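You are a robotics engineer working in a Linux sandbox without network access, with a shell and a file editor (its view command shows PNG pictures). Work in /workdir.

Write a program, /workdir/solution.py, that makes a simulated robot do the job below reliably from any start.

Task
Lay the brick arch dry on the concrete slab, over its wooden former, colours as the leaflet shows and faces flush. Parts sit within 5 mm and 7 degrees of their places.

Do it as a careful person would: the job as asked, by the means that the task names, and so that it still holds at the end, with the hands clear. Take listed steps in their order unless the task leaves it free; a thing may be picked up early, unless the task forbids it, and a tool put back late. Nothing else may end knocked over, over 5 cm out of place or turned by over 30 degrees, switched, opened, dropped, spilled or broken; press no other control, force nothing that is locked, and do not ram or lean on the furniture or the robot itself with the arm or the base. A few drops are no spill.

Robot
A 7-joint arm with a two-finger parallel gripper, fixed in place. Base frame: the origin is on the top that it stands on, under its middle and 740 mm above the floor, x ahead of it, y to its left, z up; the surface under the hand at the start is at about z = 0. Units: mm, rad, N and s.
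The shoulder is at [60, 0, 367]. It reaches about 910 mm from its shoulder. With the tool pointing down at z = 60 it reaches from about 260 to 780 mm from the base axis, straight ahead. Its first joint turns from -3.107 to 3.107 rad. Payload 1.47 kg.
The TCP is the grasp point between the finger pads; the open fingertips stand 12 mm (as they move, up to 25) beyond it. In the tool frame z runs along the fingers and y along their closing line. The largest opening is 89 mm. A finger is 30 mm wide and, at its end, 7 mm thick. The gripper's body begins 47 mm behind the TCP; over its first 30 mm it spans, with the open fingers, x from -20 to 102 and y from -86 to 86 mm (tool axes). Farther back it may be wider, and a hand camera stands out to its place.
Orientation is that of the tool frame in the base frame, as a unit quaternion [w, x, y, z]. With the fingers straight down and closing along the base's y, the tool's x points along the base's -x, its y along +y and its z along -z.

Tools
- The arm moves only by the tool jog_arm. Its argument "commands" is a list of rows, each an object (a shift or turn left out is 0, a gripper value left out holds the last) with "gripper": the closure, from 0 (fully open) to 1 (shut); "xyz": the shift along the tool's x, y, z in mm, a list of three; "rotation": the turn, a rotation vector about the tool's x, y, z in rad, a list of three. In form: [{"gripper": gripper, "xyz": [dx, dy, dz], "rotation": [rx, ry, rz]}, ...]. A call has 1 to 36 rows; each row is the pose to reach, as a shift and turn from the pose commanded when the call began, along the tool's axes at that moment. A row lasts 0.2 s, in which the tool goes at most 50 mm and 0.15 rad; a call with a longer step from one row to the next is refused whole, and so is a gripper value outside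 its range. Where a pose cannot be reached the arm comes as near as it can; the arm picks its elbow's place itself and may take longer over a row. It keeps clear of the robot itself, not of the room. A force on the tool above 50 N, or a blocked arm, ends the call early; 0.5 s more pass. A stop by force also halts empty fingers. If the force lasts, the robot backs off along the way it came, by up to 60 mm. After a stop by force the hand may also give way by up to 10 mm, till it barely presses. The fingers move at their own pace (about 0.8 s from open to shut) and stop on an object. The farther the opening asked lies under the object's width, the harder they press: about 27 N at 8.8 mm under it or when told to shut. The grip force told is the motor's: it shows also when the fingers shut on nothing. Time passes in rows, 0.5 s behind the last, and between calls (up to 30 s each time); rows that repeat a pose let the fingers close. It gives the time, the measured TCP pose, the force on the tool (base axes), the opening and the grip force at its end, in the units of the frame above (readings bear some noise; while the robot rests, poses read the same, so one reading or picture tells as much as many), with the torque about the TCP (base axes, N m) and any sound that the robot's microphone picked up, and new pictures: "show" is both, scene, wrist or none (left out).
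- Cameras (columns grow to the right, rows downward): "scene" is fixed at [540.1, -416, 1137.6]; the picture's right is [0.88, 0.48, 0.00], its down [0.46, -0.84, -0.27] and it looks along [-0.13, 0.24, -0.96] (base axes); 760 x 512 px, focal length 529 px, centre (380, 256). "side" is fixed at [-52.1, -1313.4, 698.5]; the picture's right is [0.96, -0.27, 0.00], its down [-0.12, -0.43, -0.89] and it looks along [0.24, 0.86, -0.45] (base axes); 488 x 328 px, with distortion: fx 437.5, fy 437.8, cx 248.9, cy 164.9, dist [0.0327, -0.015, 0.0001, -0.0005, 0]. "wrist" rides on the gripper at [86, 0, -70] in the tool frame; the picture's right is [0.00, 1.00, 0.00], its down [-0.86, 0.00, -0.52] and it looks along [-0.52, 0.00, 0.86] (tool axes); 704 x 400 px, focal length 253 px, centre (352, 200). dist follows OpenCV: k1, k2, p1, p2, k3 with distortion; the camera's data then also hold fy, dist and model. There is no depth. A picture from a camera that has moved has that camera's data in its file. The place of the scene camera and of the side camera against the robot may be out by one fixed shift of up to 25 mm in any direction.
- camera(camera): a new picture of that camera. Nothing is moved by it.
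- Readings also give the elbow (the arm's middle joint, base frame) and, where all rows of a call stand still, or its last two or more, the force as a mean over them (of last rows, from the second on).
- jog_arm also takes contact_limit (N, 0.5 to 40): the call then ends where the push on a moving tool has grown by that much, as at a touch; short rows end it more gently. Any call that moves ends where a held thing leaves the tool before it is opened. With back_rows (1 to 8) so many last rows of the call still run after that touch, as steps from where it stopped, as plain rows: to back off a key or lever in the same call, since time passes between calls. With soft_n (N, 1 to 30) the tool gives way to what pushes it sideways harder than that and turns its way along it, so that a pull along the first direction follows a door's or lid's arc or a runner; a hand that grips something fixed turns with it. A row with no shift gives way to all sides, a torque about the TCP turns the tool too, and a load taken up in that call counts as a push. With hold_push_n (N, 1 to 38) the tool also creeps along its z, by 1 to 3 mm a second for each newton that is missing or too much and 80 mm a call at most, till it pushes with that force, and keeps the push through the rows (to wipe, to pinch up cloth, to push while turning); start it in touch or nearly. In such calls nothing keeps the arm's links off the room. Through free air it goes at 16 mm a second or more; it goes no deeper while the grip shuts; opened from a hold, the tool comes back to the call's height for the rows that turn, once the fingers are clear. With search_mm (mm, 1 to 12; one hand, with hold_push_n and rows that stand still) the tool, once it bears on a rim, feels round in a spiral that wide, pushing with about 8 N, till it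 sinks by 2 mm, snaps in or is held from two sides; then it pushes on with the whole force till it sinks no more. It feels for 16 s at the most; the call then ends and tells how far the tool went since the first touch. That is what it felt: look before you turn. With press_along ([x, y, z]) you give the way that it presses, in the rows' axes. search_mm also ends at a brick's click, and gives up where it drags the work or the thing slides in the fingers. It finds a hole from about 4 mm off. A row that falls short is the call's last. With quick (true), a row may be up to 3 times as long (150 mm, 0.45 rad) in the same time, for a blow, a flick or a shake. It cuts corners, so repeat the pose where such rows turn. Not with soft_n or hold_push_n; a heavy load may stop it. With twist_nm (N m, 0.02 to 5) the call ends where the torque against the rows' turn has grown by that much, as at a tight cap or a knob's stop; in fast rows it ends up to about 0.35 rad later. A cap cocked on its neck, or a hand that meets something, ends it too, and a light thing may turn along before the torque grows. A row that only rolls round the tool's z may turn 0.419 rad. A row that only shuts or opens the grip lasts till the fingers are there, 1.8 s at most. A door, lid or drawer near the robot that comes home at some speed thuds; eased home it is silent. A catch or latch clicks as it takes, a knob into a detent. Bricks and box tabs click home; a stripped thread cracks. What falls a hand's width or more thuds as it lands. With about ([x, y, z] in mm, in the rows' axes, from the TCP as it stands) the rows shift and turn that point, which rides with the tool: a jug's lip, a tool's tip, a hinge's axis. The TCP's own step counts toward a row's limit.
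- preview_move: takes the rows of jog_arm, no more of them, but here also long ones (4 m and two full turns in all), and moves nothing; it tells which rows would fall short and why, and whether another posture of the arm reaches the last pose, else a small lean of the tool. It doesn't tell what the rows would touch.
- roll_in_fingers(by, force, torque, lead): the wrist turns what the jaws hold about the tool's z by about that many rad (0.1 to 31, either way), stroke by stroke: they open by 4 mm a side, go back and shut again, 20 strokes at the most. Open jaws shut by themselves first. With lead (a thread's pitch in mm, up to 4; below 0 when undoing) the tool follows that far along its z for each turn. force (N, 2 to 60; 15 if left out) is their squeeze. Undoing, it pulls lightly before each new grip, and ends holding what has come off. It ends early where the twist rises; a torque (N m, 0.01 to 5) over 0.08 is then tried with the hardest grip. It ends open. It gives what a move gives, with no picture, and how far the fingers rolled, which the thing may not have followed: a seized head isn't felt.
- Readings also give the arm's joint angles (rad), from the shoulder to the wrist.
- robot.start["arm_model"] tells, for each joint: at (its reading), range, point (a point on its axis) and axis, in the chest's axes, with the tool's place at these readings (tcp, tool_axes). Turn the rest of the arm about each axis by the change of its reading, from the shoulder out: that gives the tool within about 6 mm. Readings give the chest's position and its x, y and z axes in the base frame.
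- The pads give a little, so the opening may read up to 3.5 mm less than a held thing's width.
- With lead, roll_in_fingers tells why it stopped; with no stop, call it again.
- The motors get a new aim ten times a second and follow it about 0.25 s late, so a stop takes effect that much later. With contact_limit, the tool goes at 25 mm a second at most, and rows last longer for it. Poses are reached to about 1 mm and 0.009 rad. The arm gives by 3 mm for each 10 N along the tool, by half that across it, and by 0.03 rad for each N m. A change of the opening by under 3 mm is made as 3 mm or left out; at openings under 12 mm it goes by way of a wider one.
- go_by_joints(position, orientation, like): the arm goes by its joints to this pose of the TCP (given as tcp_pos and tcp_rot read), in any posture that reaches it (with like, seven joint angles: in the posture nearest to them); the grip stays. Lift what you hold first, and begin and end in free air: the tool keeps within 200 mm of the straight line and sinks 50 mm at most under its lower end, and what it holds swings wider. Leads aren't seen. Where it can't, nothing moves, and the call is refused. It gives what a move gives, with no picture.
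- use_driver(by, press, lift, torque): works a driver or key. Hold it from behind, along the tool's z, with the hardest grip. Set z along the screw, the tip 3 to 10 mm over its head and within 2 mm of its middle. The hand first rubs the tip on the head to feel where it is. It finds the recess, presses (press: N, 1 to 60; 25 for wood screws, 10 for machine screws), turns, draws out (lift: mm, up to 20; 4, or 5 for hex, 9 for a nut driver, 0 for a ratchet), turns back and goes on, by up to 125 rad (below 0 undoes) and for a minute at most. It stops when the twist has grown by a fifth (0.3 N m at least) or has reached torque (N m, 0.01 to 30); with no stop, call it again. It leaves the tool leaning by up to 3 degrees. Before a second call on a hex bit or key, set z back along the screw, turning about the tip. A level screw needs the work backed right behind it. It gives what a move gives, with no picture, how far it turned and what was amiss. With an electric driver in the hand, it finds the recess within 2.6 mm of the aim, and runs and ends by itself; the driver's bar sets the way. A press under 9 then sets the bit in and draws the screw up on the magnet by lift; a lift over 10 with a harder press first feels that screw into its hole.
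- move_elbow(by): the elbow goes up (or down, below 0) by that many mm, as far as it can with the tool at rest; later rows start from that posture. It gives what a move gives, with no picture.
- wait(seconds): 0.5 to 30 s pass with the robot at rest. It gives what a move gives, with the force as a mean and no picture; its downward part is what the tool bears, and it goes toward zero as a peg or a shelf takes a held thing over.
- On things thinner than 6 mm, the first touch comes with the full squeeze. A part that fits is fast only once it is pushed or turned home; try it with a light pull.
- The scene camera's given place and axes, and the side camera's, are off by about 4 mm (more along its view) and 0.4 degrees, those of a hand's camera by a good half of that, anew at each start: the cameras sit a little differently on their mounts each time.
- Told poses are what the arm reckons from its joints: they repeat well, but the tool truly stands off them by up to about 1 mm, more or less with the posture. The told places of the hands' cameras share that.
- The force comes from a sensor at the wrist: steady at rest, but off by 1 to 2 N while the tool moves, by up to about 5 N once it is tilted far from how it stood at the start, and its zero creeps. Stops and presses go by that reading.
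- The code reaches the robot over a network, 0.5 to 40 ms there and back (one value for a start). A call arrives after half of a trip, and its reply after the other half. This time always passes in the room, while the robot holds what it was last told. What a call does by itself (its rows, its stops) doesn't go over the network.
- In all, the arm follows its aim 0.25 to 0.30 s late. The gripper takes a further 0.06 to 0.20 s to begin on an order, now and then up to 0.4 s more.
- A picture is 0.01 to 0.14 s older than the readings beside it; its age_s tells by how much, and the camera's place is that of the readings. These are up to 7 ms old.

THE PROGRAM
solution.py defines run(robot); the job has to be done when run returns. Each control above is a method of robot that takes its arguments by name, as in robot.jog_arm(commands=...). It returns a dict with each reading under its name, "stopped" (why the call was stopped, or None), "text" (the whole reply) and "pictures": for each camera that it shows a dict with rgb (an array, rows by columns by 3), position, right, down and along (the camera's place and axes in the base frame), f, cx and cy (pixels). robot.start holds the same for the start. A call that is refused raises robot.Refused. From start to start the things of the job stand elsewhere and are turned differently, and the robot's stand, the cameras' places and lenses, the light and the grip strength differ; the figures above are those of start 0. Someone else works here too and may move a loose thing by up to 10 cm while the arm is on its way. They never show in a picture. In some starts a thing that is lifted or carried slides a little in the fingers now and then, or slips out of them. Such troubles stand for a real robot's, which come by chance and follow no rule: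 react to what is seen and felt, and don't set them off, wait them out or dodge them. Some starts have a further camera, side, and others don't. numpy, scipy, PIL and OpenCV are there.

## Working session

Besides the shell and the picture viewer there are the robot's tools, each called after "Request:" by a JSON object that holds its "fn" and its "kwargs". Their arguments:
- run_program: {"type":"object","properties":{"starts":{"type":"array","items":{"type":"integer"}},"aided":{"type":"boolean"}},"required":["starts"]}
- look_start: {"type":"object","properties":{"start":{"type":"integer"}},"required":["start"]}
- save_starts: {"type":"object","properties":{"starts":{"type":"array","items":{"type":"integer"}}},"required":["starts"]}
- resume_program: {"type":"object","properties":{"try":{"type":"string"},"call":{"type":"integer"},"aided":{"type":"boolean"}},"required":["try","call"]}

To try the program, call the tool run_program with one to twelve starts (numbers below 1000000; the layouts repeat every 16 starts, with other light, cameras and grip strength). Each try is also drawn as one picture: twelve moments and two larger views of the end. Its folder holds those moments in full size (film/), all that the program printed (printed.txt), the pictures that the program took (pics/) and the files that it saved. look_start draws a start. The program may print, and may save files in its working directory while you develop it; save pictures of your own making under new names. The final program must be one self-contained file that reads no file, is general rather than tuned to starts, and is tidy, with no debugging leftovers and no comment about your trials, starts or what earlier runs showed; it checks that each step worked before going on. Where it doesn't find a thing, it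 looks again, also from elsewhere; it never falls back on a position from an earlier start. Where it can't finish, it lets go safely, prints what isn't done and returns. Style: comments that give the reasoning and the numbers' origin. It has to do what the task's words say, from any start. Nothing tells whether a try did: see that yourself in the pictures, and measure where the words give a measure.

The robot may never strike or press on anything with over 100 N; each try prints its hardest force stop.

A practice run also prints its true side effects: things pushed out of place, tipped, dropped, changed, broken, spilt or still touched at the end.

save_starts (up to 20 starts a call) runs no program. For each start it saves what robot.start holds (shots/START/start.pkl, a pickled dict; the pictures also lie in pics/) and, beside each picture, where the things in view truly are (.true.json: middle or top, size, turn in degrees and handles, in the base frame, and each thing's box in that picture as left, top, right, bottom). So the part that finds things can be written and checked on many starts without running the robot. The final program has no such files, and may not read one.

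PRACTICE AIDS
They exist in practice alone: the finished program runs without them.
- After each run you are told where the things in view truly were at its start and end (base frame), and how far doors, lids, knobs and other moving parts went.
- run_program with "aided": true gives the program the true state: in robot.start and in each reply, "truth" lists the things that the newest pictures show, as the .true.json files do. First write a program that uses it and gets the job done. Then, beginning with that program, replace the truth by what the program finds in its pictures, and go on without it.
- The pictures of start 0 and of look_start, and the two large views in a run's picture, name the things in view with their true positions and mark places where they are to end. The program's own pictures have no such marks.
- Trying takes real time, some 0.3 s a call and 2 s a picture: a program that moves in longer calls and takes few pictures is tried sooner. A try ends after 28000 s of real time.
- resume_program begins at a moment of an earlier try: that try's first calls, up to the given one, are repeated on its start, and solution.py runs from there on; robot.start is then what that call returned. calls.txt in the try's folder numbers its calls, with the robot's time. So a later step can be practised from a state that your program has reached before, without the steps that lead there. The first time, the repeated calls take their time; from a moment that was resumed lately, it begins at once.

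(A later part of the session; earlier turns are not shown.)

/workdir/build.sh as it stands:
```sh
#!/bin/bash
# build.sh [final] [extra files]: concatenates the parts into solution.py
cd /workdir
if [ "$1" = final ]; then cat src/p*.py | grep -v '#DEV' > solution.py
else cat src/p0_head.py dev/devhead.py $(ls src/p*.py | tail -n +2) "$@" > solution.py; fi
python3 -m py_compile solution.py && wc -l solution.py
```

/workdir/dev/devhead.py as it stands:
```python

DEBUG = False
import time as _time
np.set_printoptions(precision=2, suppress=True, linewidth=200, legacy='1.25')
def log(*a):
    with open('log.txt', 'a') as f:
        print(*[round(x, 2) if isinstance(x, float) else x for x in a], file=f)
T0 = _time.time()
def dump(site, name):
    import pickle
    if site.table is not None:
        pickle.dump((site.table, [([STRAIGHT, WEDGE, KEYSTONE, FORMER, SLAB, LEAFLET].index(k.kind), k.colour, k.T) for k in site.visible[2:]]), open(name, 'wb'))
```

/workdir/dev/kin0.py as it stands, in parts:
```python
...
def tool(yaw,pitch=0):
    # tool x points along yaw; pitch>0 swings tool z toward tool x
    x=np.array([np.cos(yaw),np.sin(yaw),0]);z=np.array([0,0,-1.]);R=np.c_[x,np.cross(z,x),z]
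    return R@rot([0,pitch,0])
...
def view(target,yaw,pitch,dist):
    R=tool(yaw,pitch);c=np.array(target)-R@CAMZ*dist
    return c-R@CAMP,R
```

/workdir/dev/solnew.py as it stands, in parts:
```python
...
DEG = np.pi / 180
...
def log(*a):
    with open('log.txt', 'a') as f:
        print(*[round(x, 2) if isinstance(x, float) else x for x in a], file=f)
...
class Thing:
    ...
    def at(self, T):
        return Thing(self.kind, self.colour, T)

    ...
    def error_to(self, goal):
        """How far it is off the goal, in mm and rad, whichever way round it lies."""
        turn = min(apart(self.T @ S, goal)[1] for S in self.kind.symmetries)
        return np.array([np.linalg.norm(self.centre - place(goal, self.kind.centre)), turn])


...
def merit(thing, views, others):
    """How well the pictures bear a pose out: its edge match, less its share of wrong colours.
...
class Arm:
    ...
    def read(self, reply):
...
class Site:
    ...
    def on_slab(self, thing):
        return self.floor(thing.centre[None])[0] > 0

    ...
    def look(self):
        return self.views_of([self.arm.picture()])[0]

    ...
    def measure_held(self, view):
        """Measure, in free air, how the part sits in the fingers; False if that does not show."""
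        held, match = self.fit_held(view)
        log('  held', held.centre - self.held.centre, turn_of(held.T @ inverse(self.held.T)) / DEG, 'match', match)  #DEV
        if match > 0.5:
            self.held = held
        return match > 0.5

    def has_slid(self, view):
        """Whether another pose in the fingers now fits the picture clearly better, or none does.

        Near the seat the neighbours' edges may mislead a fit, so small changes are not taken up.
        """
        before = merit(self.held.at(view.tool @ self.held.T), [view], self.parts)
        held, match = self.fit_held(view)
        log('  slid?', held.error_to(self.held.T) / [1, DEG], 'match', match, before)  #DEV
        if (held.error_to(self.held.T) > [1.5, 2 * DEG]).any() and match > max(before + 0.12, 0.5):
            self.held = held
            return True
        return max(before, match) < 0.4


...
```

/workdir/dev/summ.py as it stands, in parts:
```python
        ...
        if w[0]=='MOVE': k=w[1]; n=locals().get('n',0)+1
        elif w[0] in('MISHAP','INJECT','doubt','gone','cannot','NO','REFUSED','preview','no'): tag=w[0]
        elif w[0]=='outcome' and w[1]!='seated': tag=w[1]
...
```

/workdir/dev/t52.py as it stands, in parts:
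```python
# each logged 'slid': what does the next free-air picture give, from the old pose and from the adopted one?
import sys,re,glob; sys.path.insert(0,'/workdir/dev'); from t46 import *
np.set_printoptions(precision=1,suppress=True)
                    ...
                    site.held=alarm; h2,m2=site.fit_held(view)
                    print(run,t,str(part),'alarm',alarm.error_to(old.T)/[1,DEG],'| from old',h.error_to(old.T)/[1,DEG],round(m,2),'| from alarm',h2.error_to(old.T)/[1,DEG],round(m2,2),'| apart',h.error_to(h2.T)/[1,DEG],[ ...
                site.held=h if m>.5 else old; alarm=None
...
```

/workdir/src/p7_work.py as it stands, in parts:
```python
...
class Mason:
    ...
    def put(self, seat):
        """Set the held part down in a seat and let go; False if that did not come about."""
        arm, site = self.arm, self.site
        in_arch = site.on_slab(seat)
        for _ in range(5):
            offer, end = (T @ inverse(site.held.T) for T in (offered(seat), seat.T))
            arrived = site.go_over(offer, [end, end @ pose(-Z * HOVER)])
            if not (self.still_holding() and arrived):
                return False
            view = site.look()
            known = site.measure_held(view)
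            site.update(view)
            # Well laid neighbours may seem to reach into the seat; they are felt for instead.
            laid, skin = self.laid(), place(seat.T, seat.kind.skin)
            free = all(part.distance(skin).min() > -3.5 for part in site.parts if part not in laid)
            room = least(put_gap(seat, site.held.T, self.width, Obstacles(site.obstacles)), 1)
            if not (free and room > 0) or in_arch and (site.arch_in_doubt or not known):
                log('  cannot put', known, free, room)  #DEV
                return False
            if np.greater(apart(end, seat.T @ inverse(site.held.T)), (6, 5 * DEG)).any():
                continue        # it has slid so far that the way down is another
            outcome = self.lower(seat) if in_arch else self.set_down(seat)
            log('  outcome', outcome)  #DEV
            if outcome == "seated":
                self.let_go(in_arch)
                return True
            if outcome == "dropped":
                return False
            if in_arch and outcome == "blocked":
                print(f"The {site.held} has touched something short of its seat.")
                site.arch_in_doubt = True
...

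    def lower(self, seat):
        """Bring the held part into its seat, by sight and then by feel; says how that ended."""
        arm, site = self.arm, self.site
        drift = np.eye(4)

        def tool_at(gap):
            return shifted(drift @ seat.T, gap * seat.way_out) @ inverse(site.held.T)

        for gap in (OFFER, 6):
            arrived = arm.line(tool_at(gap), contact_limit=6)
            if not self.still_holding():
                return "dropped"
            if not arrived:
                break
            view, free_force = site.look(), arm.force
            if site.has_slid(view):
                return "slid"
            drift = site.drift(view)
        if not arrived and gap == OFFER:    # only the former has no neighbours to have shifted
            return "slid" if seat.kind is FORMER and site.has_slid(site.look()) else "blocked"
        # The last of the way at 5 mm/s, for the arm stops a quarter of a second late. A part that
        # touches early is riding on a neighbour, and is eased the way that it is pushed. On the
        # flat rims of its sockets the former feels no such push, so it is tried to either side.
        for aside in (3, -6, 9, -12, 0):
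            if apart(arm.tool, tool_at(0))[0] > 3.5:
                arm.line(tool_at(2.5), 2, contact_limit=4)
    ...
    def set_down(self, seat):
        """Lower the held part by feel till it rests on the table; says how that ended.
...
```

View /workdir/v/a.png

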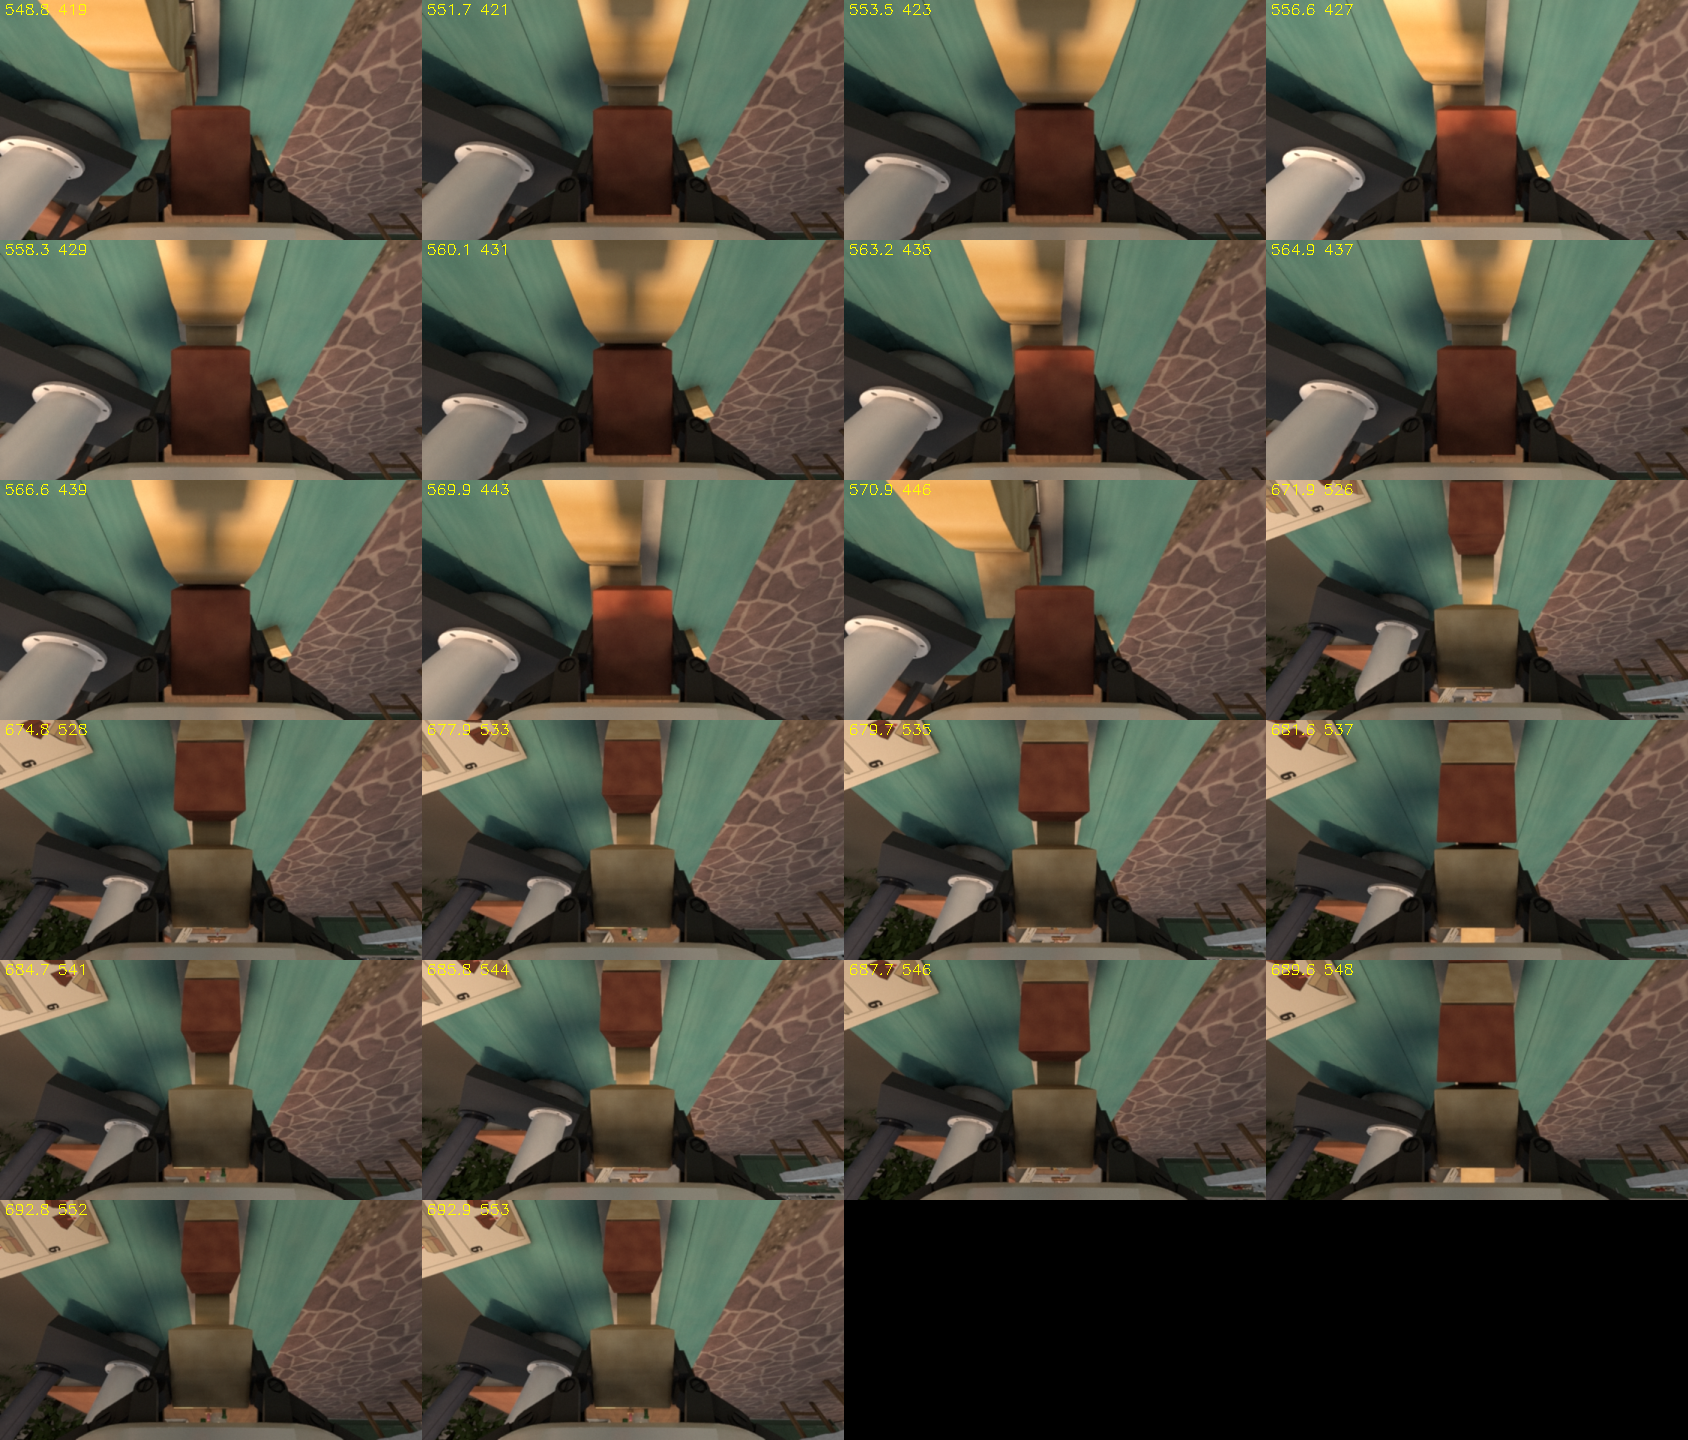

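```bash
cd /workdir; python3 - <<'E'
s=open('dev/t52.py').read()
a=s.index("                    print(run,t"); b=s.index("\n",a)
s=s[:a]+"                    b=merit(old.at(view.tool@old.T),[view],site.parts); print(run,round(t),str(part)[:12],'now',h2.error_to(old.T)/[1,DEG],'old %.2f new %.2f'%(b,m2),'MISLED' if b>m2-.05 else '',flush=True); h,m=(old,b) if b>m2-.05 else (h2,m2)"+s[b:]
open('dev/t53.py','w').write(s)
E
R=($(grep -l "outcome slid" runs/0[23]*/log.txt | cut -d/ -f2)); (timeout 500 python3 dev/t53.py solnew ${R[@]:0:${#R[@]}/2} > v/t52a.txt 2>&1 & timeout 500 python3 dev/t53.py solnew ${R[@]:${#R[@]}/2} > v/t52b.txt 2>&1; wait); cat v/t52a.txt v/t52b.txt | sed 's/_start/_/' | cut -c1-120
```

```text
021_704 304 beige straig now [5.6 1.1] old 0.26 new 0.94 
021_706 460 red straight now [11.1  0.6] old 0.47 new 0.96 
021_709 540 red straight now [7.2 0.7] old 0.25 new 0.93 
021_709 834 beige wedge  now [0.1 0.2] old 0.93 new 0.93 MISLED
021_712 669 red wedge br now [5.3 1.1] old 0.32 new 0.97 
021_714 131 wooden forme now [12.8  4.5] old -0.02 new 0.96 
021_714 140 wooden forme now [5.5 0.1] old 0.21 new 0.95 
021_714 182 red straight now [3.2 3.7] old 0.46 new 0.96 
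021_719 722 grey keyston now [5.6 0.5] old 0.46 new 0.91 
024_913 635 grey keyston now [0.4 0.2] old 0.90 new 0.97 
031_1300 230 wooden forme now [1.8 0.2] old 0.31 new 0.73 
031_1300 251 wooden forme now [1.8 0.2] old 0.44 new 0.68 
031_1300 273 wooden forme now [1.8 0.1] old 0.41 new 0.64 
031_1300 298 wooden forme now [1.3 8.7] old 0.44 new 0.83 
031_1300 314 wooden forme now [1.8 0.1] old 0.51 new 0.81 
031_1304 679 red straight now [0.  0.3] old 0.91 new 0.94 MISLED
037_1450 358 red straight now [5.1 0.2] old 0.24 new 0.97 
037_1504 265 beige straig now [5.8 0.3] old 0.30 new 0.94 
037_1508 594 beige wedge  now [22.7 30.7] old 0.84 new 0.94 
037_1510 405 beige wedge  now [4.  1.4] old 0.33 new 0.98 
038_1517 497 red wedge br now [0.2 0.1] old 0.96 new 0.96 MISLED
038_1524 291 beige straig now [3.4 0.5] old 0.28 new 0.96 
038_1527 576 red wedge br now [2.4 0.8] old 0.16 new 0.97 
038_1531 360 red straight now [4. 1.] old 0.20 new 0.94 
038_1533 557 red wedge br now [0.7 0.5] old 0.86 new 0.96 
038_1533 563 red wedge br now [0.6 0.4] old 0.87 new 0.97 
038_1533 570 red wedge br now [0.1 0.1] old 0.95 new 0.95 MISLED
038_1533 678 beige wedge  now [0.8 0.4] old 0.86 new 0.87 MISLED
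038_1533 685 beige wedge  now [0.2 0.6] old 0.75 new 0.85 
038_1533 693 beige wedge  now [1.  0.5] old 0.80 new 0.90 
```

```bash
cd /workdir; cat > dev/e35.py <<'E'
import sys; sys.path.insert(0,'/workdir/dev'); import ed
def sub(f,a,b): ed.sub(f+'.py',[(a,b)])
sub('p6_site','''    def has_slid(self, view):
''','''    def merit_held(self, held, view):
        """How well a picture bears out this pose in the fingers."""
        return merit(held.at(view.tool @ held.T), [view], self.parts)

    def has_slid(self, view):
''')
sub('p6_site','''        before = merit(self.held.at(view.tool @ self.held.T), [view], self.parts)
''','''        before = self.merit_held(self.held, view)
''')
sub('p7_work','''        in_arch = site.on_slab(seat)
        for _ in range(5):
''','''        in_arch = site.on_slab(seat)
        earlier = None      # how the part sat in the fingers on its last way down
        for _ in range(5):
''')
sub('p7_work','''            view = site.look()
            known = site.measure_held(view)
''','''            view = site.look()
            # Shade at the seat can look like a slide. If so, the earlier pose still fits up here.
            misled = earlier is not None and site.merit_held(earlier, view) > 0.7
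            if misled:
                site.held = earlier
                log('  MISLED')  #DEV
            known = site.measure_held(view)
''')
sub('p7_work','''            outcome = self.lower(seat) if in_arch else self.set_down(seat)
''','''            earlier = site.held
            outcome = self.lower(seat, misled) if in_arch else self.set_down(seat)
''')
sub('p7_work','''    def lower(self, seat):
        """Bring the held part into its seat, by sight and then by feel; says how that ended."""
''','''    def lower(self, seat, misled):
        """Bring the held part into its seat, by sight and then by feel; says how that ended.

        Where the pictures at this seat have misled, a slide is looked for only after a touch.
        """
''')
sub('p7_work','''            if site.has_slid(view):
                return "slid"
            drift''','''            if not misled and site.has_slid(view):
                return "slid"
            drift''')
E
python3 dev/e35.py && ./build.sh && cp solution.py dev/solnew.py; sed -i "s/elif w\[0\] in('MISHAP',/elif w[0] in('MISLED','MISHAP',/" dev/summ.py; cat src/p*.py | grep -v '#DEV' | awk 'length>100'; sed -n '/def put/,/def set_down/p' src/p7_work.py | grep -v '#DEV'
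```

```text
2340 solution.py
    def put(self, seat):
        """Set the held part down in a seat and let go; False if that did not come about."""
        arm, site = self.arm, self.site
        in_arch = site.on_slab(seat)
        earlier = None      # how the part sat in the fingers on its last way down
        for _ in range(5):
            offer, end = (T @ inverse(site.held.T) for T in (offered(seat), seat.T))
            arrived = site.go_over(offer, [end, end @ pose(-Z * HOVER)])
            if not (self.still_holding() and arrived):
                return False
            view = site.look()
            # Shade at the seat can look like a slide. If so, the earlier pose still fits up here.
            misled = earlier is not None and site.merit_held(earlier, view) > 0.7
            if misled:
                site.held = earlier
            known = site.measure_held(view)
            site.update(view)
            # Well laid neighbours may seem to reach into the seat; they are felt for instead.
            laid, skin = self.laid(), place(seat.T, seat.kind.skin)
            free = all(part.distance(skin).min() > -3.5 for part in site.parts if part not in laid)
            room = least(put_gap(seat, site.held.T, self.width, Obstacles(site.obstacles)), 1)
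            if not (free and room > 0) or in_arch and (site.arch_in_doubt or not known):
                return False
            if np.greater(apart(end, seat.T @ inverse(site.held.T)), (6, 5 * DEG)).any():
                continue        # it has slid so far that the way down is another
            earlier = site.held
            outcome = self.lower(seat, misled) if in_arch else self.set_down(seat)
            if outcome == "seated":
                self.let_go(in_arch)
                return True
            if outcome == "dropped":
                return False
            if in_arch and outcome == "blocked":
                print(f"The {site.held} has touched something short of its seat.")
                site.arch_in_doubt = True
            arm.line(shifted(arm.aim, OFFER * seat.way_out), 10, contact_limit=15)
            if not self.still_holding() or outcome == "blocked":
                return False
        return False

    def lower(self, seat, misled):
        """Bring the held part into its seat, by sight and then by feel; says how that ended.

        Where the pictures at this seat have misled, a slide is looked for only after a touch.
        """
        arm, site = self.arm, self.site
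        drift = np.eye(4)

        def tool_at(gap):
            return shifted(drift @ seat.T, gap * seat.way_out) @ inverse(site.held.T)

        for gap in (OFFER, 6):
            arrived = arm.line(tool_at(gap), contact_limit=6)
            if not self.still_holding():
                return "dropped"
            if not arrived:
                break
            view, free_force = site.look(), arm.force
            if not misled and site.has_slid(view):
                return "slid"
            drift = site.drift(view)
        if not arrived and gap == OFFER:    # only the former has no neighbours to have shifted
            return "slid" if seat.kind is FORMER and site.has_slid(site.look()) else "blocked"
        # The last of the way at 5 mm/s, for the arm stops a quarter of a second late. A part that
        # touches early is riding on a neighbour, and is eased the way that it is pushed. On the
        # flat rims of its sockets the former feels no such push, so it is tried to either side.
        for aside in (3, -6, 9, -12, 0):
            if apart(arm.tool, tool_at(0))[0] > 3.5:
                arm.line(tool_at(2.5), 2, contact_limit=4)
            if not arm.stopped or apart(arm.tool, tool_at(0))[0] < 3.5:
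                arm.line(tool_at(0), 1, contact_limit=4)
            if not self.still_holding():
                return "dropped"
            # The seat and the pose in the fingers may be off by 2.8 mm. A former that hangs askew
            # stops sooner; at 8 mm both its feet are in their sockets, and it rights itself there.
            short = apart(arm.tool, tool_at(0))[0]
            if short < (8 if seat.kind is FORMER else 2.8):
                return "seated"
            push = np.cross(seat.way_out, np.cross(arm.force - free_force, seat.way_out))
            ease = 0.7 * unit(push) * (np.linalg.norm(push) > 0.5)
            if seat.kind is FORMER and short > 15:
                ease = ease + aside * seat.T[:3, 0]
            drift = shifted(drift, ease)
            freed = shifted(arm.aim, 3 * seat.way_out)
            arm.follow([freed, shifted(freed, ease)])
            if site.has_slid(site.look()):
                return "slid"
        return "blocked"

    def set_down(self, seat):
```

```bash
cd /workdir; ./build.sh final; awk 'length>100' solution.py; python3 dev/unused.py; grep -n "log(\|dump(\|_time\|pickle\|open(" solution.py; cp solution.py v/final_039.py; rm -rf v/src_039; cp -r src v/src_039
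```

```text
2294 solution.py
unused def run
402:    red, green, blue = np.moveaxis(np.log(smooth + 6), 2, 0)
1414:    def is_open(foot, up):
1430:                elif angles is not None and is_clear(angles) and (not is_end or is_open(foot, up)):
```

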